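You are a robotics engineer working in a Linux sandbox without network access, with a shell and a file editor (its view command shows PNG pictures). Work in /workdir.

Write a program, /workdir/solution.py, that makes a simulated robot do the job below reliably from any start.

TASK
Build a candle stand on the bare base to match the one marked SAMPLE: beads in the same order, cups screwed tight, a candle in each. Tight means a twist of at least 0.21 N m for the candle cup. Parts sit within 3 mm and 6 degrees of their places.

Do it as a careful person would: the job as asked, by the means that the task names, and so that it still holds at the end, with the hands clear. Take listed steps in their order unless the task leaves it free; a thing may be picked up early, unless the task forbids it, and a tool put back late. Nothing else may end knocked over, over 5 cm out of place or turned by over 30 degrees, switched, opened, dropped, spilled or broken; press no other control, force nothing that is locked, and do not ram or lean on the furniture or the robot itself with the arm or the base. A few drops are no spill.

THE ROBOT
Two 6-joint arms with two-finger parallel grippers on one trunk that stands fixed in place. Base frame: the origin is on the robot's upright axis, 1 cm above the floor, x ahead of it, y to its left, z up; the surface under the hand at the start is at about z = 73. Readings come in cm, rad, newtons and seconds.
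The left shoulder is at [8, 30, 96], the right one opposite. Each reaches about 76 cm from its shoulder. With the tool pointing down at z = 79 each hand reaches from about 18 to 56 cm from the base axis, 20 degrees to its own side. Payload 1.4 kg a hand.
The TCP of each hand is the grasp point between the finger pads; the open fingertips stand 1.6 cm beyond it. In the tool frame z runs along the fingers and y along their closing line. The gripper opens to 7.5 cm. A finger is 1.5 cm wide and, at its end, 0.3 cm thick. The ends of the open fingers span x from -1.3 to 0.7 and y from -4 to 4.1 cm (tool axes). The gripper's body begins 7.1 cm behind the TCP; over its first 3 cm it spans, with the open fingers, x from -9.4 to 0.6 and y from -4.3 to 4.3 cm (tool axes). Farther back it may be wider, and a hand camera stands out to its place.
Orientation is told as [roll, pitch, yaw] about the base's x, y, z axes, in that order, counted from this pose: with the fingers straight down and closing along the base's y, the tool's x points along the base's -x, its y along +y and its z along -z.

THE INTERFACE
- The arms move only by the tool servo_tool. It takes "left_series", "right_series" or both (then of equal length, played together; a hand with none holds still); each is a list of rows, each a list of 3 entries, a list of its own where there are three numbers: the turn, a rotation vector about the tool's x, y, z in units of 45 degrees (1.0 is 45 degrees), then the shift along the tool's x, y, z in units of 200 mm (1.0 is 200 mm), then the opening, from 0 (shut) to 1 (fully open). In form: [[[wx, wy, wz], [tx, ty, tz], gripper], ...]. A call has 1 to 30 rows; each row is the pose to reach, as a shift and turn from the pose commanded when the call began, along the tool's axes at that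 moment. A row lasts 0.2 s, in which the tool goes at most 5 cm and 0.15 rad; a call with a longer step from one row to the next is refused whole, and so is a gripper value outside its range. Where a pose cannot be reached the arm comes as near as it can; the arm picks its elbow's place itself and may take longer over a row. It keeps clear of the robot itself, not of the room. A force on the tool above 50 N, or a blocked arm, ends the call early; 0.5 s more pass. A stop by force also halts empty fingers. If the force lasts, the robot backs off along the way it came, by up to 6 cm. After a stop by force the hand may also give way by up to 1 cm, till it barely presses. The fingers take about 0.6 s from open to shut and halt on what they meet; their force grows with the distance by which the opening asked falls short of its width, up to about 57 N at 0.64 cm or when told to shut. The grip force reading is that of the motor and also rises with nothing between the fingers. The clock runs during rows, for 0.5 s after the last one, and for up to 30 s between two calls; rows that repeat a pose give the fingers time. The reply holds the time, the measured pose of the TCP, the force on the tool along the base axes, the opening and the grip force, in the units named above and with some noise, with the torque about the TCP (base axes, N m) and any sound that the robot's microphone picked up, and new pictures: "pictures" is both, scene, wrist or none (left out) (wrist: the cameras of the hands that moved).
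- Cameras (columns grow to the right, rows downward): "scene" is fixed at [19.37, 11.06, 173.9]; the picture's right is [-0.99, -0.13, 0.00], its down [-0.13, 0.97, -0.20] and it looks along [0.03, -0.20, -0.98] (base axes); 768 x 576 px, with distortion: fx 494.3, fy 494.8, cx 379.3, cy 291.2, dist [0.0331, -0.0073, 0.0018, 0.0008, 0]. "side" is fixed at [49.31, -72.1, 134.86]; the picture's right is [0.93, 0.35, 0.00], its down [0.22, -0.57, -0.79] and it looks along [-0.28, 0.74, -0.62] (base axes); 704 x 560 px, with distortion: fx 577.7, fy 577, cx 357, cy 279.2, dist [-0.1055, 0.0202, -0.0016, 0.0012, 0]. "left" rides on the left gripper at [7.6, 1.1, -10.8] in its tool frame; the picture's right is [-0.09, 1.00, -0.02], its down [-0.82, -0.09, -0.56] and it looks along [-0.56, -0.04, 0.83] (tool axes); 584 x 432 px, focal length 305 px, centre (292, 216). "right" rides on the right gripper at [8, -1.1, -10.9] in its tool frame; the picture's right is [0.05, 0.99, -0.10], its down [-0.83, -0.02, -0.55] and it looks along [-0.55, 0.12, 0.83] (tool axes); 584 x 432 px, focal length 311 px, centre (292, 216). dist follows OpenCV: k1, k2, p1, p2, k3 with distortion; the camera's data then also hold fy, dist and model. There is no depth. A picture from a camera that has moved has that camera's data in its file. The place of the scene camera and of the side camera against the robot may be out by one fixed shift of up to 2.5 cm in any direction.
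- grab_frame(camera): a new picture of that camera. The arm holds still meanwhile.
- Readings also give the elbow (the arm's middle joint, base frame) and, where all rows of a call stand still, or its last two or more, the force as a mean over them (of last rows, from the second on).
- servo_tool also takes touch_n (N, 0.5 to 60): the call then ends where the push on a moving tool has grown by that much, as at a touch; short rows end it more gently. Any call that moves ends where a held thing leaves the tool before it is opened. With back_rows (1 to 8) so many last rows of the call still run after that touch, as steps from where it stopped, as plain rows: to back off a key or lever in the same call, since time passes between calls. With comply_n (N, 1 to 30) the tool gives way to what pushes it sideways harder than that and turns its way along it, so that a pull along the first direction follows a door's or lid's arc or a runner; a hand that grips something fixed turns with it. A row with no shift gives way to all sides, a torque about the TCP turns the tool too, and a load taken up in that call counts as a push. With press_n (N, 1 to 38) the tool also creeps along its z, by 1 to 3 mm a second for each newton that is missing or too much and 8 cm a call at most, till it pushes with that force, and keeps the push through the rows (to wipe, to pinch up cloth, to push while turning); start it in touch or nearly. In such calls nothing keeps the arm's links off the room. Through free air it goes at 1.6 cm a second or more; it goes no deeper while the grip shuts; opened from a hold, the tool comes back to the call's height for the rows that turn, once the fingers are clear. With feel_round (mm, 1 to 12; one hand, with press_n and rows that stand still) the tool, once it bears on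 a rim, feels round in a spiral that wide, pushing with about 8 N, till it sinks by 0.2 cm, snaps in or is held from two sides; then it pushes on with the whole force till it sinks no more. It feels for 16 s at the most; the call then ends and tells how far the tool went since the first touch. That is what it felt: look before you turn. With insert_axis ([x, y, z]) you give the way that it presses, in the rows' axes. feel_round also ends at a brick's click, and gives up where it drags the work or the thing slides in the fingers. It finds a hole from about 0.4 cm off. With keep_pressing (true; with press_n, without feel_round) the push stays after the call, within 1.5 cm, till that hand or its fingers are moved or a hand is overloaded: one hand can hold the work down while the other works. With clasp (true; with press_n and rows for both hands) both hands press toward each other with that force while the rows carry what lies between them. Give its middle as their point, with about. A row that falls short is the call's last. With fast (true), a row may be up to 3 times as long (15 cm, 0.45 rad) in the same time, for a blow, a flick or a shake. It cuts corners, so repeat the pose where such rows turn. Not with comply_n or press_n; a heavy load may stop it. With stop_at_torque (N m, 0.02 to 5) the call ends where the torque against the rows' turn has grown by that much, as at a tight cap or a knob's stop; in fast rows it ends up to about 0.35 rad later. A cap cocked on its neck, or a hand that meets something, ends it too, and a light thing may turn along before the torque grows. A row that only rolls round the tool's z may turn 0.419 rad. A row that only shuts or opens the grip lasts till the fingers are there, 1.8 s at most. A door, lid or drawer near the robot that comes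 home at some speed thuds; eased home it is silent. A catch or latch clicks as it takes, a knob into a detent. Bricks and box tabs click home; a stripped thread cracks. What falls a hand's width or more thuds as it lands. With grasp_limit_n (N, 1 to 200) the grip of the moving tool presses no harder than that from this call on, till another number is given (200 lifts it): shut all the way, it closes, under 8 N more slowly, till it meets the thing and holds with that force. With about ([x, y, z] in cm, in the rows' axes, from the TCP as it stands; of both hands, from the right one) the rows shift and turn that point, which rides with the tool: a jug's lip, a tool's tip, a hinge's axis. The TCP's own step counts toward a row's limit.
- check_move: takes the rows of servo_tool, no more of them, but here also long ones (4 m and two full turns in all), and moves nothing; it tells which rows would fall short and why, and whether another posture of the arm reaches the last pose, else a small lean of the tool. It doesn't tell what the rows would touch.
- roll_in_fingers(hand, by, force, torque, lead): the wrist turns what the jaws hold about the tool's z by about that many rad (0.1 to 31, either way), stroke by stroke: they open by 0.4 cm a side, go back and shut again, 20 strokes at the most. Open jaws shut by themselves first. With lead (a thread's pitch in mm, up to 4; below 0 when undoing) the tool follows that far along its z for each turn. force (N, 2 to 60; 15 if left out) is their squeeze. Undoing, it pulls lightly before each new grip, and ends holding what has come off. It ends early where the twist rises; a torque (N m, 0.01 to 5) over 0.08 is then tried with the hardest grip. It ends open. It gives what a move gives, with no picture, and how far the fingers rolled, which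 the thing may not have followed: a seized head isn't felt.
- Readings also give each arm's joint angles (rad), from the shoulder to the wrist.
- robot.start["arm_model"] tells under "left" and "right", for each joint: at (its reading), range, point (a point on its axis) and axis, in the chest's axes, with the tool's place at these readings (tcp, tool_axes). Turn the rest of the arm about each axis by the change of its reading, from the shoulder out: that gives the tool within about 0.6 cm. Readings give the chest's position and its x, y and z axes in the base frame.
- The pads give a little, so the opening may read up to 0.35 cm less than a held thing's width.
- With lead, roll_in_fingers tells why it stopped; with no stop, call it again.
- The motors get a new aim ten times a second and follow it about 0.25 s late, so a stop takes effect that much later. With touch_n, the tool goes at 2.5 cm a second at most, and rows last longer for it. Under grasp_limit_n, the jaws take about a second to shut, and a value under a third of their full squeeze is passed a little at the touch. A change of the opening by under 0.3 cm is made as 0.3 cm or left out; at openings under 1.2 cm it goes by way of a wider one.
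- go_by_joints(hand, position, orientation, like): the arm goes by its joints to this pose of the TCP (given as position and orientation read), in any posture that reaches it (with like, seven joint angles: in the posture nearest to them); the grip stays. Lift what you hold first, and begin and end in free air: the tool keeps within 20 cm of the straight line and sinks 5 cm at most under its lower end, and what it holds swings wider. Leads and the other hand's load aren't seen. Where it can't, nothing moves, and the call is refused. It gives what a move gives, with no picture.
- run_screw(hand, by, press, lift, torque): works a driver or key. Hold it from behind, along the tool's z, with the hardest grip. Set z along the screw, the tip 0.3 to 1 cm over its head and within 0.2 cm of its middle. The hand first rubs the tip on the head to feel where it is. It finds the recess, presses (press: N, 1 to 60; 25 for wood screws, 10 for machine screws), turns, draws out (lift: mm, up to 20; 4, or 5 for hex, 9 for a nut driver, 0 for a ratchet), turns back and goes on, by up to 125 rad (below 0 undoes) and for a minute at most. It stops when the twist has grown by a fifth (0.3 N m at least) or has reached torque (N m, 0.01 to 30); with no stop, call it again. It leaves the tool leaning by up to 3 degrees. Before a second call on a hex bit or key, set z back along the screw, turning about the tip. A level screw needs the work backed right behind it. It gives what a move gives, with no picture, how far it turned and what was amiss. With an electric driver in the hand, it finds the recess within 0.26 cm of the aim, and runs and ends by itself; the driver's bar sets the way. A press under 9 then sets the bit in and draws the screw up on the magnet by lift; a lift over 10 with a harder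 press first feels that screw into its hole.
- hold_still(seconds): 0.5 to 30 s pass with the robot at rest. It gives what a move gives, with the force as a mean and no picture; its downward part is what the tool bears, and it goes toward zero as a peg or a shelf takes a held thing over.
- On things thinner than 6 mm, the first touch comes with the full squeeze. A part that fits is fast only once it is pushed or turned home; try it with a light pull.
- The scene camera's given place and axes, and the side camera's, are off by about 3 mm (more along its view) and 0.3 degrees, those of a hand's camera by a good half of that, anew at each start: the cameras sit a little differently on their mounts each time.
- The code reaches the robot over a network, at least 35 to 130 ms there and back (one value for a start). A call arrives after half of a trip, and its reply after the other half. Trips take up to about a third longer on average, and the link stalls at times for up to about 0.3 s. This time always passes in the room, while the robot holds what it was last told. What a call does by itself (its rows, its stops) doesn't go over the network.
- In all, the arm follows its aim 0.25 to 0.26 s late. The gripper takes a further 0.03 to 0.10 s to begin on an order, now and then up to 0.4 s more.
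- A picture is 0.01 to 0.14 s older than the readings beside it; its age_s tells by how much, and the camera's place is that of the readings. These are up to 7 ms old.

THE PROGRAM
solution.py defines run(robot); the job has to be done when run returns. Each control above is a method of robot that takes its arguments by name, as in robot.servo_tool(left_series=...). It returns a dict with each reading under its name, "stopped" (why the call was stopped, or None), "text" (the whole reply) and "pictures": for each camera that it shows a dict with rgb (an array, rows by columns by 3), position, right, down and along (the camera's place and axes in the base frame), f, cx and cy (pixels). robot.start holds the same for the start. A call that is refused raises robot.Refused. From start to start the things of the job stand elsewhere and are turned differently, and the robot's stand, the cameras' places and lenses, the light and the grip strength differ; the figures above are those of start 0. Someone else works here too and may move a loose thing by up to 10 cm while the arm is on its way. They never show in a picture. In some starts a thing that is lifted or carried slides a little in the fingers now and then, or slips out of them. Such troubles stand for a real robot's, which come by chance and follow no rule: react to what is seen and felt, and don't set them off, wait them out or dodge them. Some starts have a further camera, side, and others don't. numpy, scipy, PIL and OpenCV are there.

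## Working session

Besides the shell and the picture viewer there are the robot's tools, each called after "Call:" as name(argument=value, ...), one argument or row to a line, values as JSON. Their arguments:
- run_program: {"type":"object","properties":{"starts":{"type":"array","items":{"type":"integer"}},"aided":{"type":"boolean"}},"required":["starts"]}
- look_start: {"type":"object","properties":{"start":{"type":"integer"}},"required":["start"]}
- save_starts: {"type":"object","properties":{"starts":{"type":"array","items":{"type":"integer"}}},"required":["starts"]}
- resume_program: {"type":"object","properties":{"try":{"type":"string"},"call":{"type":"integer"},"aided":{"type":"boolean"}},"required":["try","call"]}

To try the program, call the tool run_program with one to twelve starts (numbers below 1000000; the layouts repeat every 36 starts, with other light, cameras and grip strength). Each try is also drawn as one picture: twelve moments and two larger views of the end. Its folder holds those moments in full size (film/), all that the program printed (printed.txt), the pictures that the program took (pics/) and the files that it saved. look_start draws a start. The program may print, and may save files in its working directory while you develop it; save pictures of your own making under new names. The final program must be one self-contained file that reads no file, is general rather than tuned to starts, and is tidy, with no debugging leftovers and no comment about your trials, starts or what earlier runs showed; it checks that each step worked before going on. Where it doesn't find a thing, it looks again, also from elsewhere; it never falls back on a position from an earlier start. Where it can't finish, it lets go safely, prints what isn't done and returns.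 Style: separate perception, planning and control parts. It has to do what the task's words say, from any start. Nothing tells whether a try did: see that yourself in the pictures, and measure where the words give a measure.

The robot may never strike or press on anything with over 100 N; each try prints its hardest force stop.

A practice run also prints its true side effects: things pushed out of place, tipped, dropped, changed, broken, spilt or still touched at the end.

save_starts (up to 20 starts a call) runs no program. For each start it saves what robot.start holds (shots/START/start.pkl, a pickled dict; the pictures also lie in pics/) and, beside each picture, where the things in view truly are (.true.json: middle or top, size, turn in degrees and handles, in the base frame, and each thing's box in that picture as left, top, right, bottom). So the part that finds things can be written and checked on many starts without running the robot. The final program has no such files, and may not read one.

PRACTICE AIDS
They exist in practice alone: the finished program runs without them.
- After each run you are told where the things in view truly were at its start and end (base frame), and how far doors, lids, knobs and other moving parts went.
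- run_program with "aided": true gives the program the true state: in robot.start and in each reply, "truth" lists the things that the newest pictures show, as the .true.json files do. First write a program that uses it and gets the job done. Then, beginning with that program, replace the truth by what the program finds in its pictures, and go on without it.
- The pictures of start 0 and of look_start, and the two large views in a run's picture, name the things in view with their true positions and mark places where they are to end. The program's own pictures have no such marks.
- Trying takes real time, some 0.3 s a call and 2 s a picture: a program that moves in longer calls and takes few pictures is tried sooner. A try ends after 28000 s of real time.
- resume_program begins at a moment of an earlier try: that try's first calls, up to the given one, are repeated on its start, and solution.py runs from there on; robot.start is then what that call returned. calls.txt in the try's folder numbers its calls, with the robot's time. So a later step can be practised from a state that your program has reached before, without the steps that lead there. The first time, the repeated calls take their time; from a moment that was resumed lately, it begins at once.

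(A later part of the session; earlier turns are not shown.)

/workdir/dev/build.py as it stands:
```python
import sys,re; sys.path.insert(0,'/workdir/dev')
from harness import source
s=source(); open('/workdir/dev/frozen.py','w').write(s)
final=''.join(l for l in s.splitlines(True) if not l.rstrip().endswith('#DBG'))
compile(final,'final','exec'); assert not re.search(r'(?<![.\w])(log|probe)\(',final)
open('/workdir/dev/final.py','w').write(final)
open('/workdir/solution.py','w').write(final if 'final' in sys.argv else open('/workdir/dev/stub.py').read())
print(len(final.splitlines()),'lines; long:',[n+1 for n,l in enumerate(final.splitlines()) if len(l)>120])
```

```bash
cd /workdir && cat src/c_pictures.py src/d1_calibration.py
```

```text
# ======================================================================================
# Perception
# ======================================================================================


def finger_hulls(opening):
    """Corners, in the tool frame, of convex pieces that cover the fingers and their rail."""
    finger = [(0.7, 0.4, 1.75), (-0.8, 0.4, 1.75), (0.1, 3.4, -5.4), (-7.0, 3.4, -4.6), (0.7, 2.4, -8.0)]
    hulls = [np.array([(x, side * (opening / 2 + y), z) for x, thick, z in finger for y in (-0.12, thick)])
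             for side in (-1, 1)]
    return hulls + [np.array(list(itertools.product((0.0, -10.0), (-6.0, 6.0), (-5.7, -9.5))))]


def camera_pose(picture):
    axes = np.array([picture["right"], picture["down"], picture["along"]]).T
    return Pose(Rotation.from_matrix(axes).as_matrix(), np.array(picture["position"], float))


class View:
    """A hand camera's picture. Its pose starts as the told one and is then calibrated."""

    CHANNELS = np.array([[0.35, 0.45, 0.2], [0.9, -0.9, 0.0], [0.4, 0.4, -0.8]], np.float32)

    def __init__(self, picture, hand, mount, joints):
        self.rgb, self.hand, self.mount, self.joints = picture["rgb"], hand, mount, joints
        self.focal, self.middle = picture["f"], np.array([picture["cx"], picture["cy"]]) - 0.5
        self.pose = camera_pose(picture)
        self.tool = self.true_tool = self.pose @ mount.inverse()
        self.clear = np.zeros(self.rgb.shape[:2], np.uint8)
        self.clear[3:-3, 3:-3] = 1

    def cover_fingers(self, opening):
        for hull in finger_hulls(opening):
            self.cover((self.pose @ self.mount.inverse()).to_world(hull))

    def cover_shelf(self, edge):
        """Marks as hidden what lies under a level plate that reaches from behind the robot to this edge."""
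        if self.pose.p[2] > edge[2]:
            pixels = np.moveaxis(np.indices(self.clear.shape)[::-1], 0, -1)
            self.clear[self.on_level(pixels, edge[2])[..., 0] < edge[0] + 0.3] = 0

    def cover(self, points):
        """Marks what lies behind the hull of these points as hidden."""
        cv2.fillConvexPoly(self.clear, cv2.convexHull(np.round(self.project(points)).astype(np.int32)), 0)
        View.edge_field.cache_clear()

    def project(self, points):
        local = self.pose.to_local(points)
        return local[..., :2] / np.maximum(local[..., 2:], 1e-3) * self.focal + self.middle

    def on_level(self, pixels, height):
        """Where the rays of these pixels meet a level plane."""
        flat = (np.asarray(pixels) - self.middle) / self.focal
        rays = np.concatenate([flat, np.ones_like(flat[..., :1])], axis=-1) @ self.pose.R.T
        return self.pose.p + rays * (height - self.pose.p[2]) / np.minimum(rays[..., 2:], -0.05)

    @staticmethod
    def sample(image, pixels):
        flat = np.clip(np.reshape(pixels, (-1, 2)), -9, 9999).astype(np.float32)
        rows = np.resize(flat, (len(flat) // 512 + 1, 512, 2))
        values = cv2.remap(image, rows, None, cv2.INTER_LINEAR).reshape(-1, *image.shape[2:])
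        return values[:len(flat)].reshape(np.shape(pixels)[:-1] + image.shape[2:])

    def sees(self, points):
        return self.sample(self.clear, self.project(points)) > 0

    def colours(self, points):
        return self.sample(self.rgb, self.project(points)).astype(float)

    @functools.lru_cache(maxsize=1)
    def gradients(self):
        """Colour gradients (rows, columns, channel) along x and y, in units of a faint edge."""
        image = cv2.GaussianBlur(self.rgb.astype(np.float32) @ self.CHANNELS.T, (0, 0), 0.6)
        light = np.sqrt(cv2.GaussianBlur(image[..., 0], (0, 0), 12) + 15)[..., None]
        gx, gy = (cv2.Scharr(image, -1, *order) / light for order in ((1, 0), (0, 1)))
        faint = 2.2 * np.median(np.hypot(norm(gx), norm(gy))[self.clear > 0])
        return gx / faint, gy / faint

    @functools.lru_cache(maxsize=1)
    def edge_field(self):
        """Each pixel's edge direction as a doubled angle, of length 0 (flat) to 1 (clear)."""
        gx, gy = self.gradients()
        xx, yy, xy = (gx * gx).sum(2), (gy * gy).sum(2), (gx * gy).sum(2)
        return np.dstack([xx - yy, 2 * xy]) * (self.clear / (xx + yy + 1))[..., None]

    def trace(self, outline):
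        """An outline's pixels, their normals in the picture and the weights of those in view."""
        pixels = self.project(outline.points)
        along = unit(self.project(outline.points + 0.01 * outline.tangents) - pixels)
        return pixels, along[..., ::-1] * [1, -1], outline.weights * self.sample(self.clear, pixels)

    def rate_shifts(self, outline, shifts):
        """The weight of the outline that lies on edges, for each of these shifts in space."""
        _, normals, weights = self.trace(outline)
        used = weights > 0
        met = self.sample(self.edge_field(), self.project(outline.points[used] + shifts[:, None]))
        return np.einsum("spk,pk->s", met, heading(2 * bearing(normals[used]))[:, :2] * weights[used, None])

    def edge_quality(self, pixels, normals):
        """Strength of the edges across these normals, and how clear they are (-1 to 1)."""
        gx, gy = (self.sample(g, pixels) for g in self.gradients())
        across = np.sum((gx * normals[..., :1] + gy * normals[..., 1:]) ** 2, axis=-1)
        total = np.sum(gx ** 2 + gy ** 2, axis=-1)
        return np.sqrt(across), (2 * across - total) / (total + 1)

    def best_shift(self, outline, reach):
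        """The shift in pixels, within reach, at which the outline lies best on edges."""
        pixels, normals, weights = self.trace(outline)
        steps = np.linspace(-reach, reach, 2 * int(reach / 1.2) + 3)
        shifts = np.stack(np.meshgrid(steps, steps), axis=-1).reshape(-1, 2)
        shifts = shifts[norm(shifts) <= reach]
        used = weights > 0
        quality = self.edge_quality(pixels[used] + shifts[:, None], normals[used])[1]
        fit = quality @ weights[used] * (1 - 0.1 * (norm(shifts) / reach) ** 2)
        return shifts[np.argmax(fit)]

    def edges_near(self, pixels, normals):
        """Offsets along the normals of the edges close by, with weights (0 where there is none)."""
        offsets = np.arange(-5.0, 5.5)
        strength, quality = self.edge_quality(pixels[:, None] + offsets[:, None] * normals[:, None],
                                              normals[:, None])
        before, here, after = strength[:, :-2], strength[:, 1:-1], strength[:, 2:]
        peak = (here > before) & (here >= after)
        fine = 0.5 * (after - before) / np.maximum(2 * here - before - after, 1e-6)
        share = here / (strength.max(axis=1, keepdims=True) + 1e-6)
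        return offsets[1:-1] + peak * fine, peak * np.maximum(quality[:, 1:-1], 0) * np.sqrt(share)


@dataclass
class Match:
    """How an outline came to lie on a picture's edges."""
    change: np.ndarray  # the fitted parameters
    score: float  # 0 to 1, over what is in view
    seen: float  # share of the outline that is in view
    pixels: np.ndarray  # the edge found for each outline point
    normals: np.ndarray
    weights: np.ndarray


def match_outline(view, outline_at, spreads, reach=0.0):
    """Fits the parameters of outline_at, each expected within its spread, to the picture."""
    spreads = np.asarray(spreads, float)
    change = np.zeros(len(spreads))
    shift = view.best_shift(outline_at(change), reach) if reach else np.zeros(2)
    for width in (1.6, 1.1, 0.8):
        outline = outline_at(change)
        pixels, normals, weights = view.trace(outline)
        slopes = np.stack([np.sum((view.project(outline_at(change + nudge).points) - pixels) * normals, 1)
                           for nudge in np.diag(0.01 * spreads)], axis=1) / 0.01
        offsets, quality = view.edges_near(pixels + shift, normals)
        expected = normals @ shift
        offsets, shift = offsets + expected[:, None], np.zeros(2)
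        for _ in range(4):
            votes = quality * np.exp(-0.5 * ((offsets - expected[:, None]) / width) ** 2)
            support = votes.sum(axis=1)
            found = (votes * offsets).sum(axis=1) / (support + 1e-9)
            trust = 20 * weights * support / (support + 0.15) / width ** 2
            step = np.linalg.solve(slopes.T @ (trust[:, None] * slopes) + np.eye(len(spreads)),
                                   slopes.T @ (trust * found) - change / spreads)
            expected = slopes @ step
        change = change + step * spreads
    support = weights * np.minimum(support, 1)
    return Match(change, support.sum() / (weights.sum() + 1e-9), weights.sum() / (outline.weights.sum() + 1e-9),
                 pixels + found[:, None] * normals, normals, support)


def outline_of(shape, pose, scale, view, count=24):
    return shape.outline(pose.to_local(view.pose.p) / scale, count).placed(pose, scale)


def match_standing(view, shape, foot, scale, reach=0.3):
    """Fits an upright shape whose foot is within reach (cm) of that point. Returns foot and match.

    The foot keeps its height, or, where the view is too flat for that, its distance.
    """
    sight = unit(view.pose.p - foot)
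    aside = heading(bearing(sight) + np.pi / 2)
    plane = np.array([aside, np.cross(aside, UP if sight[2] > 0.55 else sight)])

    def outline_at(change):
        return outline_of(shape, Pose(np.eye(3), foot + change @ plane), scale, view)

    match = match_outline(view, outline_at, [reach + 0.3] * 2, reach * view.focal / norm(foot - view.pose.p))
    return foot + match.change @ plane, match


def match_held(view, shape, pose, scale, freely):
    """Fits a shape that had this pose in the tool frame. Returns its pose there now, and the match.

    It may have slid downward; freely, also across the pads and round their closing line.
    """
    down = view.true_tool.R.T @ -UP
    axes = np.array([unit(down * [1, 0, 1]), unit(np.cross([0, 1, 0], down)), [0, 1, 0]])
    pivot = pose.to_world(pose.to_local([0, 0, 0.7]) * UP)

    def pose_at(change):
        tilt = turn([0, change[3], 0])
        return Pose(tilt, pivot - tilt @ pivot + change[:3] @ axes) @ pose

    def outline_at(change, count=64):
        return outline_of(shape, view.true_tool @ pose_at(change), scale, view, count)

    wide = (np.linspace(-0.6, 0.6, 21), np.linspace(-0.12, 0.12, 5), np.linspace(-0.7, 0.7, 15))
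    across, between, tilts = wide if freely else ([0.0], [0.0], [0.0])
    shifts = np.array(list(itertools.product(np.arange(-0.8, 1.3, 0.08), across, between)))
    rates = [view.rate_shifts(outline_at(np.r_[0, 0, 0, tilt], 32), shifts @ axes @ view.true_tool.R.T)
             * (1 - 0.08 * norm(shifts) - 0.1 * abs(tilt)) for tilt in tilts]
    k, n = np.unravel_index(np.argmax(rates), np.shape(rates))
    rough = np.r_[shifts[n], tilts[k]]
    match = match_outline(view, lambda change: outline_at(rough + change),
                          [0.3, 0.3, 0.1, 0.08] if freely else [0.3, 0.002, 0.002, 0.001])
    return pose_at(rough + match.change), match


def spot_standing(view, shape, level, scale, least=0.33):
    """Feet of everything in the picture that looks like this shape standing on that level."""
    rows, columns = view.clear.shape
    coarse, fine = (columns // 24, rows // 24), (columns * 2 // 3, rows * 2 // 3)

    def grid(size):
        axes = [(np.arange(n) + 0.5) * full / n - 0.5 for n, full in zip(size, (columns, rows))]
        return np.stack(np.meshgrid(*axes), axis=-1).astype(np.float32)

    top = scale * shape.height
    feet = view.on_level(grid(coarse), level + top) - top * UP
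    outline = shape.outline((view.pose.p - feet) / scale, 16)
    pixels, normals, _ = view.trace(Outline(feet[:, :, None] + scale * outline.points,
                                            outline.tangents, outline.weights))
    doubled = 2 * bearing(normals)
    share = outline.weights / outline.weights.sum(axis=-1, keepdims=True)
    template = np.concatenate([pixels - grid(coarse)[:, :, None],
                               heading(doubled)[..., :2] * share[..., None]], axis=-1).astype(np.float32)
    edges, anchors, score = cv2.GaussianBlur(view.edge_field(), (0, 0), 0.7), grid(fine), 0
    for k in range(template.shape[2]):
        layer = cv2.resize(template[:, :, k], fine)
        met = cv2.remap(edges, anchors + layer[..., :2], None, cv2.INTER_LINEAR)
        score = score + met[..., 0] * layer[..., 2] + met[..., 1] * layer[..., 3]
    peaks = (score > least) & (score == ndimage.maximum_filter(score, 11))
    feet = view.on_level(anchors[peaks][np.argsort(-score[peaks])], level + top) - top * UP
    return feet[unit(view.pose.p - feet)[:, 2] > 0.45][:16]
@dataclass(eq=False)
class Spot:
    """Where a thing stands on the table for as long as it isn't moved."""
    xy: np.ndarray
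    yaw: float = 0.0


@dataclass
class Sighting:
    """Points of a thing, and where one picture shows them along normals scaled by 1 / error."""
    spot: Spot
    points: np.ndarray
    pixels: np.ndarray
    normals: np.ndarray


class Calibration:
    """Adjusts the arms' errors, the table's height, the things' size and their spots together.

    An arm's errors are, six each: joint offsets, joint sag per N m, the camera's seat on its
    bracket, the shoulder's seat on the trunk and the joints' errors per radian of travel.
    Each picture adds some play in the joints.
    """

    ERROR_SPREADS = np.r_[np.array([0.7, 1.5, 1.2, 2.5, 2, 2.5, 0.01, 0.2, 0.3, 1.5, 2, 2]) * DEG,
                          [0.25 * DEG] * 3, 0.2, 0.2, 0.3, np.array([0.4, 1.2, 0.3]) * DEG, 0.9, 0.4, 0.6,
                          0.006, 0.015, 0.015, 0.015, 0.006, 0.004]
    PLAY = np.array([0.15, 0.08, 0.08, 0.1, 0.12, 0.12]) * DEG

    def __init__(self, chains, table):
        self.chains = chains
        self.errors = {hand: np.zeros(30) for hand in HANDS}
        self.table, self.scale = table, 1.0
        self.sightings, self.play = {}, {}

    def frame(self, spot):
        return Pose(turn(spot.yaw * UP), np.r_[spot.xy, self.table])

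    def _arm(self, hand, told, q, play):
        chain, errors = self.chains[hand], self.errors[hand]
        torques = chain.gravity_torques(q)
        offsets = errors[:6] + errors[6:12] * torques + errors[24:] * (q - chain.at)
        bent, axes, points = chain.forward(q + offsets + play)
        seat = turn(errors[18:21])
        seat = Pose(seat, errors[21:24] + chain.shoulder - seat @ chain.shoulder)
        return seat @ bent @ chain.forward(q)[0].inverse() @ told, axes, points, torques

    def true_pose(self, hand, told):
        """Where the tool is when the motors tell this pose."""
        return self._arm(hand, told, self.chains[hand].inverse(told)[0], 0.0)[0]

    def told_pose(self, hand, true):
        """What the motors tell when the tool is at this pose."""
        told = true
        for _ in range(3):
            told = told @ self.true_pose(hand, told).inverse() @ true
        return told

    def camera_on(self, tool, view):
        """Where a view's camera truly is when its hand truly is at that pose."""
        errors = self.errors[view.hand]
        return tool @ view.mount @ Pose(turn(errors[12:15]), errors[15:18])

    def aim(self, view):
        """Corrects a view's pose. Returns how the camera turns and shifts with each error."""
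        tool, axes, points, torques = self._arm(view.hand, view.tool, view.joints, self.play.get(view, 0.0))
        view.true_tool, view.pose = tool, self.camera_on(tool, view)
        joints = np.hstack([axes, np.cross(axes, view.pose.p - points)]).T
        lever = np.cross(np.eye(3), view.pose.p - self.chains[view.hand].shoulder).T
        return np.hstack([joints, joints * torques, np.kron(np.eye(2), view.pose.R),
                          np.block([[np.eye(3), np.zeros((3, 3))], [lever, np.eye(3)]]),
                          joints * (view.joints - self.chains[view.hand].at)])

    def note(self, view, sighting):
        others = [s for s in self.sightings.get(view, []) if s.spot is not sighting.spot]
        self.sightings[view] = others + [sighting]

    def forget(self, view):
        self.sightings.pop(view, None)
        self.play.pop(view, None)

    def note_point(self, view, spot, point, pixel, error=0.4):
        self.note(view, Sighting(spot, np.array([point] * 2), np.array([pixel] * 2), np.eye(2) / error))

    def _linearise(self, view, sighting, trusted):
        """A sighting's misfits, and their slopes by the camera's pose and by the world's values."""
        frame = self.frame(sighting.spot)
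        arms = self.scale * sighting.points @ frame.R.T
        local = view.pose.to_local(frame.p + arms)
        misfit = np.sum((view.project(frame.p + arms) - sighting.pixels) * sighting.normals, axis=1)
        depth = -np.sum(sighting.normals * local[:, :2], axis=1) / local[:, 2]
        slope = (np.c_[sighting.normals, depth] * view.focal / local[:, 2:]) @ view.pose.R.T
        weight = 1 if trusted else 1 / np.sqrt(1 + np.mean(misfit ** 2) / np.mean(norm(sighting.normals) ** 2))
        camera = np.c_[np.cross(slope, frame.p + arms - view.pose.p), -slope]
        world = np.c_[slope[:, 2], np.sum(slope * arms, 1) / self.scale, slope[:, :2], np.cross(arms, slope)[:, 2]]
        return weight * misfit, weight * camera, weight * world

    def adjust(self, rounds=2, trusted=None):
        """Gauss-Newton steps over all sightings, with each picture's play eliminated first.

        Sightings that fit badly count less, but for those of a trusted view in the first round.
        """
        spots = list(dict.fromkeys(s.spot for seen in self.sightings.values() for s in seen))
        column = {spot: 62 + 3 * k for k, spot in enumerate(spots)}
        spreads = np.r_[self.ERROR_SPREADS, self.ERROR_SPREADS, 3.0, 0.04, [10.0] * 3 * len(spots)]
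        for count in range(rounds):
            values = np.r_[self.errors["left"], self.errors["right"], 0.0, self.scale - 1, [0.0] * 3 * len(spots)]
            normal, pull, eliminated = np.diag(spreads ** -2.0), values / spreads ** 2, []
            for view, seen in self.sightings.items():
                by_errors, blocks = self.aim(view), []
                for sighting in seen:
                    misfit, camera, world = self._linearise(view, sighting, view is trusted and not count)
                    rows = np.zeros((len(misfit), len(spreads)))
                    rows[:, 30 * HANDS.index(view.hand) + np.arange(30)] = camera @ by_errors
                    rows[:, np.r_[60, 61, column[sighting.spot] + np.arange(3)]] = world
                    blocks.append((misfit, rows, camera @ by_errors[:, :6]))
                misfit, rows, by_play = (np.concatenate(block) for block in zip(*blocks))
                misfit = misfit - by_play @ self.play.get(view, np.zeros(6))
                absorb = np.linalg.solve(by_play.T @ by_play + np.diag(self.PLAY ** -2), by_play.T)
                kept = rows - by_play @ (absorb @ rows)
                normal, pull = normal + kept.T @ rows, pull + kept.T @ misfit
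                eliminated.append((view, absorb @ misfit, absorb @ rows))
            step = -np.linalg.solve(normal, pull)
            for k, hand in enumerate(HANDS):
                self.errors[hand] += step[30 * k:30 * k + 30]
            self.table, self.scale = self.table + step[60], self.scale + step[61]
            for spot, k in column.items():
                spot.xy, spot.yaw = spot.xy + step[k:k + 2], spot.yaw + step[k + 2]
            for view, offset, slopes in eliminated:
                self.play[view] = -offset - slopes @ step
        for view in self.sightings:
            self.aim(view)
```

```bash
cd /workdir && cat dev/harness.py dev/stub.py dev/ed.py dev/off.py dev/pm.py dev/sb.py; python3 dev/build.py; cp dev/exp_lay.py solution.py; df -h . | tail -1
```

```text
import sys,os,glob,pickle,types,builtins,traceback,time
import numpy as np
np.set_printoptions(suppress=True,precision=2,linewidth=200)
def source(files=None):
    return '\n\n'.join(open(f).read() for f in (files or sorted(glob.glob('/workdir/src/*.py'))))
def load(save=None):
    m=types.ModuleType('S'); sys.modules['S']=m; m.log=(lambda *a:P(*a)) if save else (lambda *a:print(*a,end=' | '))
    m.probe=lambda *a:None
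    if save:
        open(save,'w').write(open('/workdir/dev/frozen.py').read()); exec(compile(open(save).read(),save,'exec'),m.__dict__)
    else:
        for f in sorted(glob.glob('/workdir/src/*.py')): exec(compile(open(f).read(),f,'exec'),m.__dict__)
    return m
_f=None
def P(*a):
    global _f
    if _f is None: _f=open('out.txt','w')
    builtins.print(*a,file=_f,flush=True)
def startno(): return int(os.getcwd().split('start')[-1].split('_')[0])
def slim(rep):
    rep=dict(rep); rep['pictures']={k:{a:b for a,b in v.items() if a!='rgb'} for k,v in (rep.get('pictures') or {}).items()}
    return rep
class Rec:
    """records calls; pictures are read back from pics/"""
    def __init__(s,robot):
        s._r=robot; s.start=robot.start; s.Refused=robot.Refused; s.n=0; s.last=robot.start
        s._f=open('rec.pkl','wb'); pickle.dump(('start',{},slim(robot.start)),s._f); s._f.flush()
    def __getattr__(s,name):
        def call(**kw):
            s.n+=1
            try: rep=getattr(s._r,name)(**kw)
            except s.Refused as e:
                P('REFUSED',s.n,name,e); pickle.dump((name,kw,{'refused':str(e)}),s._f); raise
            pickle.dump((name,kw,slim(rep)),s._f); s._f.flush(); s.last={**s.last,**rep}
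            extra=[l for l in rep.get('text','').split('\n') if l and 'joints allow' not in l and not l.startswith(('left_','right_','chest','t:','pictures','picture'))]
            if name!='grab_frame' and (rep.get('stopped') or extra): P('  #%d'%s.n,'TEXT',str(extra)[:400])
            return rep
        return call
def read(run,pics=True):
    import cv2
    out=[];f=open(run+'/rec.pkl','rb')
    while True:
        try: out.append(pickle.load(f))
        except Exception: break
    class Pic(dict):
        def __missing__(s,k):
            if k=='rgb': return cv2.imread(s['file'])[...,::-1].copy()
            raise KeyError(k)
    files={k:iter(sorted(glob.glob('%s/pics/*_%s.png'%(run,k)),key=lambda f:int(os.path.basename(f).split('_')[0]))) for k in('left','right','scene','side')}
    for n,(name,kw,rep) in enumerate(out):
        for k in list(rep.get('pictures',{})): rep['pictures'][k]=Pic(rep['pictures'][k],file=next(files[k],None))
    return out
import sys; sys.path.insert(0,'/workdir/dev')
import live
def run(robot): live.main(robot)
def sub(f,a,b,c=1):
    f='/workdir/'+f if '/' in f else [x for x in __import__('glob').glob('/workdir/src/%s*.py'%f)][0]
    s=open(f).read(); assert a in s,(f,a); open(f,'w').write(s.replace(a,b,c))
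def cut(f,a,b,new):
    f='/workdir/'+f if '/' in f else [x for x in __import__('glob').glob('/workdir/src/%s*.py'%f)][0]
    s=open(f).read(); i=s.index(a); j=s.index(b,i+1) if b else len(s); open(f,'w').write(s[:i]+new+s[j:])
import sys; sys.path.insert(0,'/workdir/dev')
from harness import *
S=load()
from S import *
from mont import mont
def views_of(run,upto=None,cover=True):
    L=read(run); last={}; V=[]
    class R: start=L[0][2]
    b=Body(R)
    for n,(name,kw,rep) in enumerate(L):
        if upto and len(V)>=upto: break
        if name=='grab_frame':
            h=kw['camera']
            if h in HANDS:
                v=View(rep['pictures'][h],h,b.mounts[h],b.joints(h)); v.width=b.width(h); cover and (v.cover_shelf(b.chains[h].shelf),v.cover_fingers(v.width)); v.n=n; v.truth=rep.get('truth'); V.append(v)
        else: b.reading.update(rep)
    return b,V,L
def truth_of(n):
    import json
    T={}
    for f in glob.glob(f'/workdir/shots/{n%36}/pics/*.true.json'):
        for t in json.load(open(f))['things']: T[(t['name'],tuple(t['centre']))]=t
    return list(T.values())
def no(run): return int(run.split('start')[-1])
def bgr(v,g=.75): return (255*(v.rgb[...,::-1]/255.)**g).astype(np.uint8).copy()
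def draw(im,v,o,col=(0,255,0),k=1,org=(0,0)):
    px,n,w=v.trace(o)
    for p in px[w>0]: cv2.circle(im,tuple(np.round(((p-org+.5)*k-.5)*16).astype(int)),8 if k==1 else 20,col,-1,cv2.LINE_AA,4)
SURVEYS=['runs/009_start0','runs/009_start2']+sorted(glob.glob('runs/010_*'))+sorted(glob.glob('runs/01[78]_*'))
# montage of pictures by call range: pm.py RUN a b [step]
import sys,glob,os,cv2; sys.path.insert(0,'/workdir/dev')
from mont import mont
run='runs/'+sys.argv[1]; a,b=int(sys.argv[2]),int(sys.argv[3]); st=int(sys.argv[4]) if len(sys.argv)>4 else 1
G=[int(l.split()[0]) for l in open(run+'/calls.txt') if 'grab_frame' in l]
F=sorted([f for f in glob.glob(run+'/pics/*.png') if not os.path.basename(f).startswith('000_')],key=lambda f:int(os.path.basename(f).split('_')[0]))
sel=[(n,f) for n,f in zip(G,F) if a<=n<=b][::st][:30]
mont([cv2.imread(f) for n,f in sel],'view/a.png',5 if len(sel)>12 else 4 if len(sel)>6 else 3,.6 if len(sel)>12 else .75 if len(sel)>6 else 1,[n for n,f in sel])
import sys,glob
n=int(sys.argv[2]) if len(sys.argv)>2 else 5
for d in sorted(glob.glob('runs/%s'%sys.argv[1])):
    L=open(d+'/out.txt').read().split('\n'); print('==',d); last=None
    for k,l in enumerate(L):
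        if l.startswith(('SETBACK','Traceback')):
            if l==last: continue
            last=l
            head=[x for x in L[:k] if x.startswith(('ADD','FETCH','BASE','SURVEY'))]
            print('--',head[-1][:150] if head else '')
            print('\n'.join(x[:170] for x in L[max(k-n,0):k+1] if not x.startswith(('ADD','FETCH','BASE','SURVEY'))))
2192 lines; long: [835, 931, 1096, 1143, 1332, 1356, 1391, 1465, 1746, 1937, 1955]
/dev/vda        252G  6.3G   75G   8% /
```

Call:
run_program(
  starts=[4,16,17,18],
  aided=true,
)

```text
start 4: the program ran to its end; ended at 388 s after 225 calls; force stops 0; side effects: none; picture: runs/022_start4/film.png
truly, at the start (base frame, cm): bare stand base middle [46.1, -3.5, 80.2], turned 70.0 degrees; crystal bead middle [28.4, 29.6, 75.8], turned 33.0 degrees; pearl bead middle [41.0, 12.4, 75.8], turned -151.0 degrees; wax candle middle [24.4, -17.8, 78.0], turned -159.0 degrees; metal bead middle [44.8, 30.8, 75.8], turned -42.0 degrees; pearl bead middle [32.5, -8.5, 75.8], turned 135.0 degrees; crystal bead middle [34.1, 14.5, 75.8], turned -165.0 degrees; metal bead middle [46.9, 13.2, 75.8], turned 26.0 degrees; wax candle middle [27.0, 9.3, 78.0], turned 56.0 degrees; crystal bead middle [45.5, 44.9, 75.8], turned -16.0 degrees; pearl bead middle [33.2, 5.2, 75.8], turned -153.0 degrees; wax candle middle [58.1, -20.7, 78.0], turned 138.0 degrees; candle cup middle [25.9, 2.1, 76.0], turned 12.0 degrees; candle cup middle [57.7, 8.9, 76.0], turned -69.0 degrees; candle cup middle [40.3, 33.5, 76.0], turned -161.0 degrees
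truly, at the end (base frame, cm): bare stand base middle [46.1, -3.5, 80.2], turned 70.0 degrees; crystal bead middle [27.9, 30.7, 76.1], turned 151.0 degrees; pearl bead middle [41.0, 12.4, 75.8], turned -151.0 degrees; wax candle middle [28.4, -15.3, 76.1], turned 153.0 degrees; metal bead middle [46.6, 30.7, 76.1], turned 121.0 degrees; pearl bead middle [34.0, -7.9, 76.1], turned -171.0 degrees; crystal bead middle [34.1, 14.5, 75.8], turned -165.0 degrees; metal bead middle [46.9, 13.2, 75.8], turned 26.0 degrees; wax candle middle [27.0, 9.3, 78.0], turned 56.0 degrees; crystal bead middle [45.5, 44.9, 75.8], turned -16.0 degrees; pearl bead middle [33.2, 5.2, 75.8], turned -153.0 degrees; wax candle middle [58.1, -20.7, 78.0], turned 138.0 degrees; candle cup middle [38.2, -2.4, 76.0], turned 60.0 degrees; candle cup middle [57.7, 8.9, 76.0], turned -69.0 degrees; candle cup middle [50.3, 38.6, 76.0], turned 108.0 degrees; earring box middle [37.9, 59.6, 75.6], turned -69.0 degrees

start 16: the program ran to its end; ended at 300 s after 180 calls; force stops 0; side effects: cs cup2 is still touched; picture: runs/022_start16/film.png
truly, at the start (base frame, cm): bare stand base middle [45.0, -10.4, 78.9], turned -38.0 degrees; crystal bead middle [40.4, -37.0, 74.7], turned 9.0 degrees; pearl bead middle [41.6, 5.1, 74.7], turned 155.0 degrees; wax candle middle [58.5, -34.2, 76.8], turned -175.0 degrees; metal bead middle [57.4, -5.6, 74.7], turned -3.0 degrees; pearl bead middle [57.5, -25.5, 74.7], turned -96.0 degrees; crystal bead middle [49.6, 23.0, 74.7], turned -1.0 degrees; metal bead middle [69.0, -3.7, 74.7], turned 16.0 degrees; wax candle middle [53.8, -39.8, 76.8], turned 6.0 degrees; crystal bead middle [30.3, 18.7, 74.7], turned -171.0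 degrees; pearl bead middle [53.9, 13.0, 74.7], turned 171.0 degrees; wax candle middle [46.7, -28.0, 76.8], turned -29.0 degrees; candle cup middle [64.0, -13.1, 74.9], turned 159.0 degrees; candle cup middle [67.9, -25.7, 74.9], turned -173.0 degrees; candle cup middle [38.4, 13.1, 74.9], turned -160.0 degrees; earring box middle [39.8, 38.1, 76.7], turned -113.0 degrees
truly, at the end (base frame, cm): bare stand base middle [45.0, -10.4, 78.9], turned -38.0 degrees; crystal bead middle [40.4, -37.0, 74.7], turned 9.0 degrees; pearl bead middle [40.8, 4.3, 74.9], turned 69.0 degrees; wax candle middle [58.5, -34.2, 76.8], turned -175.0 degrees; metal bead middle [57.4, -5.6, 74.7], turned -3.0 degrees; pearl bead middle [57.5, -25.5, 74.7], turned -96.0 degrees; crystal bead middle [49.6, 23.0, 74.7], turned -1.0 degrees; metal bead middle [69.0, -3.7, 74.7], turned 16.0 degrees; wax candle middle [53.8, -39.8, 76.8], turned 6.0 degrees; crystal bead middle [30.3, 18.7, 74.7], turned -171.0 degrees; pearl bead middle [53.9, 13.0, 74.7], turned 171.0 degrees; wax candle middle [46.4, -27.5, 75.0], turned 93.0 degrees; candle cup middle [64.0, -13.1, 74.9], turned 159.0 degrees; candle cup middle [67.9, -25.7, 74.9], turned -173.0 degrees; candle cup middle [26.8, 42.5, 97.2], turned -165.0 degrees; earring box middle [39.8, 38.1, 76.7], turned -113.0 degrees
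truly, parts that move: pink mailer right wall top turns from 90 (shut) to 0 (open) degrees: 0 at the start, 0 to 0 on the way, 0 at the end; pink mailer right front ear turns from 90 (shut) to 0 (open) degrees: -0 at the start, -0 to -0 on the way, -0 at the end; pink mailer right inner wall turns from 90 (shut) to 0 (open) degrees: 0 at the start, 0 to 0 on the way, 0 at the end

start 17: the program ran to its end; ended at 393 s after 234 calls; force stops 0; side effects: none; picture: runs/022_start17/film.png
truly, at the start (base frame, cm): bare stand base middle [42.6, 9.1, 78.6], turned -80.0 degrees; crystal bead middle [34.2, 37.1, 74.4], turned -169.0 degrees; pearl bead middle [45.1, 27.1, 74.4], turned 111.0 degrees; wax candle middle [27.1, -9.1, 76.5], turned -36.0 degrees; metal bead middle [51.1, 14.2, 74.4], turned 137.0 degrees; pearl bead middle [56.1, 26.9, 74.4], turned -52.0 degrees; crystal bead middle [33.9, 28.9, 74.4], turned -7.0 degrees; metal bead middle [36.2, -11.4, 74.4], turned -29.0 degrees; wax candle middle [56.9, -21.2, 76.5], turned 172.0 degrees; crystal bead middle [35.1, -2.1, 74.4], turned -89.0 degrees; pearl bead middle [38.4, 24.5, 74.4], turned -20.0 degrees; wax candle middle [52.8, 8.8, 76.5], turned -70.0 degrees; candle cup middle [61.6, 9.7, 74.6], turned -9.0 degrees; candle cup middle [46.7, -7.0, 74.6], turned 100.0 degrees; candle cup middle [44.4, 33.8, 74.6], turned -177.0 degrees; earring box middle [39.7, 59.3, 74.3], turned -116.0 degrees
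truly, at the end (base frame, cm): bare stand base middle [42.6, 9.1, 78.6], turned -80.0 degrees; crystal bead middle [34.2, 37.1, 74.4], turned -169.0 degrees; pearl bead middle [45.1, 27.1, 74.4], turned 111.0 degrees; wax candle middle [28.7, -5.6, 74.7], turned -28.0 degrees; metal bead middle [51.1, 14.2, 74.4], turned 137.0 degrees; pearl bead middle [50.8, 29.5, 74.7], turned 60.0 degrees; crystal bead middle [33.5, 29.1, 74.7], turned 28.0 degrees; metal bead middle [36.0, -11.8, 74.7], turned -28.0 degrees; wax candle middle [56.9, -21.2, 76.5], turned 172.0 degrees; crystal bead middle [35.1, -2.1, 74.4], turned -89.0 degrees; pearl bead middle [38.4, 24.5, 74.4], turned -20.0 degrees; wax candle middle [52.8, 8.8, 76.5], turned -70.0 degrees; candle cup middle [61.6, 9.7, 74.6], turned -9.0 degrees; candle cup middle [47.9, -6.9, 74.6], turned 146.0 degrees; candle cup middle [50.3, 40.8, 74.6], turned 116.0 degrees; earring box middle [39.7, 59.3, 74.3], turned -116.0 degrees

start 18: the program ran to its end; ended at 327 s after 197 calls; force stops 0; side effects: none; picture: runs/022_start18/film.png
truly, at the start (base frame, cm): bare stand base middle [48.6, 1.3, 80.2], turned -95.0 degrees; crystal bead middle [37.3, 35.9, 76.0], turned -36.0 degrees; pearl bead middle [43.6, 46.8, 76.0], turned -121.0 degrees; wax candle middle [33.0, -9.5, 78.1], turned -114.0 degrees; metal bead middle [37.6, 18.7, 76.0], turned 135.0 degrees; pearl bead middle [46.5, -17.0, 76.0], turned -175.0 degrees; crystal bead middle [41.6, 26.3, 76.0], turned 113.0 degrees; metal bead middle [47.4, 28.5, 76.0], turned -164.0 degrees; wax candle middle [61.0, -10.0, 78.1], turned -77.0 degrees; crystal bead middle [33.1, -1.3, 76.0], turned 32.0 degrees; pearl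 bead middle [56.4, 22.1, 76.0], turned 137.0 degrees; wax candle middle [60.7, 11.0, 78.1], turned 50.0 degrees; candle cup middle [47.8, 22.0, 76.2], turned -20.0 degrees; candle cup middle [38.7, 9.0, 76.2], turned 88.0 degrees; candle cup middle [65.5, 29.0, 76.2], turned 142.0 degrees; earring box middle [42.7, 55.4, 75.8], turned -65.0 degrees
truly, at the end (base frame, cm): bare stand base middle [48.6, 1.3, 80.2], turned -95.0 degrees; crystal bead middle [37.9, 36.2, 76.3], turned -109.0 degrees; pearl bead middle [43.6, 46.8, 76.0], turned -121.0 degrees; wax candle middle [33.7, -9.1, 76.3], turned -54.0 degrees; metal bead middle [37.6, 18.7, 76.0], turned 135.0 degrees; pearl bead middle [46.5, -17.0, 76.0], turned -175.0 degrees; crystal bead middle [41.6, 26.3, 76.0], turned 113.0 degrees; metal bead middle [47.4, 30.7, 76.2], turned 90.0 degrees; wax candle middle [61.0, -10.0, 78.1], turned -77.0 degrees; crystal bead middle [33.1, -1.3, 76.0], turned 32.0 degrees; pearl bead middle [56.4, 22.1, 76.0], turned 137.0 degrees; wax candle middle [60.7, 11.0, 78.1], turned 50.0 degrees; candle cup middle [47.8, 22.0, 76.2], turned -20.0 degrees; candle cup middle [40.5, 2.0, 76.2], turned -8.0 degrees; candle cup middle [65.5, 29.0, 76.2], turned 142.0 degrees; earring box middle [42.7, 55.4, 75.8], turned -65.0 degrees
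```

```bash
cd /workdir && for s in 4 16 17 18; do echo == $s; grep -v -E "^\s+(settle|align)|^plate|^stand" runs/022_start$s/out.txt | cut -c1-210 | grep -v "look #" ; done
```

```text
== 4
SURVEY #66 14 ca0.72 ca0.70 ca0.69 pe0.66 pe0.63 cr0.61 pe0.61 cu0.61 me0.60 me0.59 cr0.57 cr0.54 cu0.53 cu0.51 cpcc/mpcmcc/cpcc tb 74.77 sc 1.004
LAY metal 90 [47.6  30.2  74.77]
  width 2.67
  held [-0.8  -0.01  1.65] 0.54
LAY pearl 90 [33.2  -8.2  74.64]
  width 2.67
  held [-0.85  0.02  1.63] 0.75
PUT the pearl doesn't stand where it was put
LAY crystal 90 [29.6  30.2  74.67]
  width 2.70
  held [-0.74 -0.01  1.7 ] 0.67
PUT the crystal doesn't stand where it was put
LAY candle 90 [ 28.4  -15.4   74.68]
  width 2.76
  held [-2.58 -0.    3.92] 0.85
LAY cup 90 [36.8  -1.   74.62]
  width 3.63
  held [-0.94 -0.01  1.59] 0.67
PUT the cup doesn't stand where it was put
LAY cup 90 [47.6  37.4  74.66]
  width 3.69
  held [-1.02  0.01  1.84] 0.78
PUT the cup doesn't stand where it was put
SURVEY #225 12 ca0.73 ca0.70 pe0.64 me0.61 cu0.60 pe0.59 cr0.57 cu0.57 cu0.56 cr0.55 me0.36 cr0.33 cpcc/mpcmcc/cpcc tb 74.74 sc 1.000
step #225
END calls 225 t 388 real 303
== 16
SURVEY #66 14 ca0.72 ca0.72 ca0.70 pe0.57 pe0.56 cr0.56 cr0.55 pe0.54 cr0.54 cu0.53 me0.53 cu0.42 me0.39 cu0.32 cpcc/mpcmcc/cpcc tb 73.83 sc 0.959
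LAY pearl 90 [41.6   5.   73.83]
  width 2.57
  held [-0.67 -0.04  1.74] 0.71
PUT the pearl doesn't stand where it was put
LAY crystal 90 [33.2  19.4  73.65]
FAILED a pearl is not where it was
LAY candle 90 [ 46.4  -28.6   73.65]
  width 2.65
  held [-2.36 -0.07  4.12] 0.89
LAY cup 90 [45.2  12.2  73.58]
  width 3.43
  held [-0.99 -0.01  1.66] 0.66
  SWUNG [ 0.22 -0.    0.79] [ 0.   10.11  0.  ] 0.5474180051385891
PUT there is no room to put the cup down
SURVEY #180 12 ca0.73 ca0.72 pe0.59 cr0.57 cr0.57 cr0.55 pe0.54 me0.49 me0.45 cu0.43 cu0.41 pe0.30 cpcc/mpcmcc/cpcc tb 73.50 sc 0.962
step #180
END calls 180 t 300 real 291
== 17
SURVEY #66 14 ca0.74 ca0.73 ca0.72 pe0.56 pe0.56 me0.55 me0.54 cr0.54 pe0.54 cr0.53 cr0.51 cu0.51 cu0.49 cu0.42 cpcc/mpcmcc/cpcc tb 73.59 sc 0.964
LAY metal 90 [ 35.6  -11.8   73.59]
  width 2.58
  held [-0.61  0.05  1.65] 0.56
LAY pearl 90 [51.2  30.2  73.53]
  width 2.58
  held [-0.54 -0.03  1.8 ] 0.60
PUT the pearl doesn't stand where it was put
LAY crystal 90 [33.2  29.   73.46]
  width 2.54
  held [-0.63  0.    1.75] 0.62
LAY candle 90 [28.4  -5.8  73.48]
  width 2.67
  held [-2.44 -0.    3.96] 0.90
LAY cup 90 [47.6  41.   73.42]
  width 3.53
  held [-0.91 -0.01  1.64] 0.66
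PUT the cup doesn't stand where it was put
LAY cup 90 [45.2  -8.2  73.44]
  width 3.53
  held [-0.75 -0.03  1.77] 0.68
PUT the cup doesn't stand where it was put
SURVEY #234 12 ca0.73 ca0.72 pe0.55 cr0.54 me0.54 pe0.53 cu0.50 cu0.49 cr0.47 cu0.42 me0.34 cr0.29 cpcc/mpcmcc/cpcc tb 73.09 sc 0.968
step #234
END calls 234 t 393 real 310
== 18
SURVEY #66 14 ca0.73 ca0.72 ca0.68 me0.60 me0.58 pe0.57 pe0.56 cr0.52 cu0.49 cu0.49 pe0.48 cr0.47 cr0.47 cu0.43 cpcc/mpcmcc/cpcc tb 74.91 sc 0.977
LAY metal 90 [47.6  30.2  74.91]
  width 2.63
  held [-0.66 -0.01  1.76] 0.53
PUT the metal doesn't stand where it was put
LAY pearl 90 [41.6  43.4  74.96]
FAILED the pearl is not where it was
LAY crystal 90 [38.   36.2  74.98]
  width 2.58
  held [-0.68  0.01  1.74] 0.81
LAY candle 90 [34.4  -9.4  74.96]
  width 2.69
  held [-2.54  0.02  4.08] 0.73
LAY cup 90 [39.2   3.8  74.89]
  width 3.47
  held [-1.02  0.01  1.76] 0.65
PUT the cup doesn't stand where it was put
SURVEY #197 13 ca0.74 ca0.73 pe0.59 me0.56 pe0.56 cu0.55 cu0.53 cr0.48 cr0.47 pe0.46 cu0.43 me0.42 cr0.29 cpcc/mpcmcc/cpcc tb 74.75 sc 0.975
step #197
END calls 197 t 327 real 262
```

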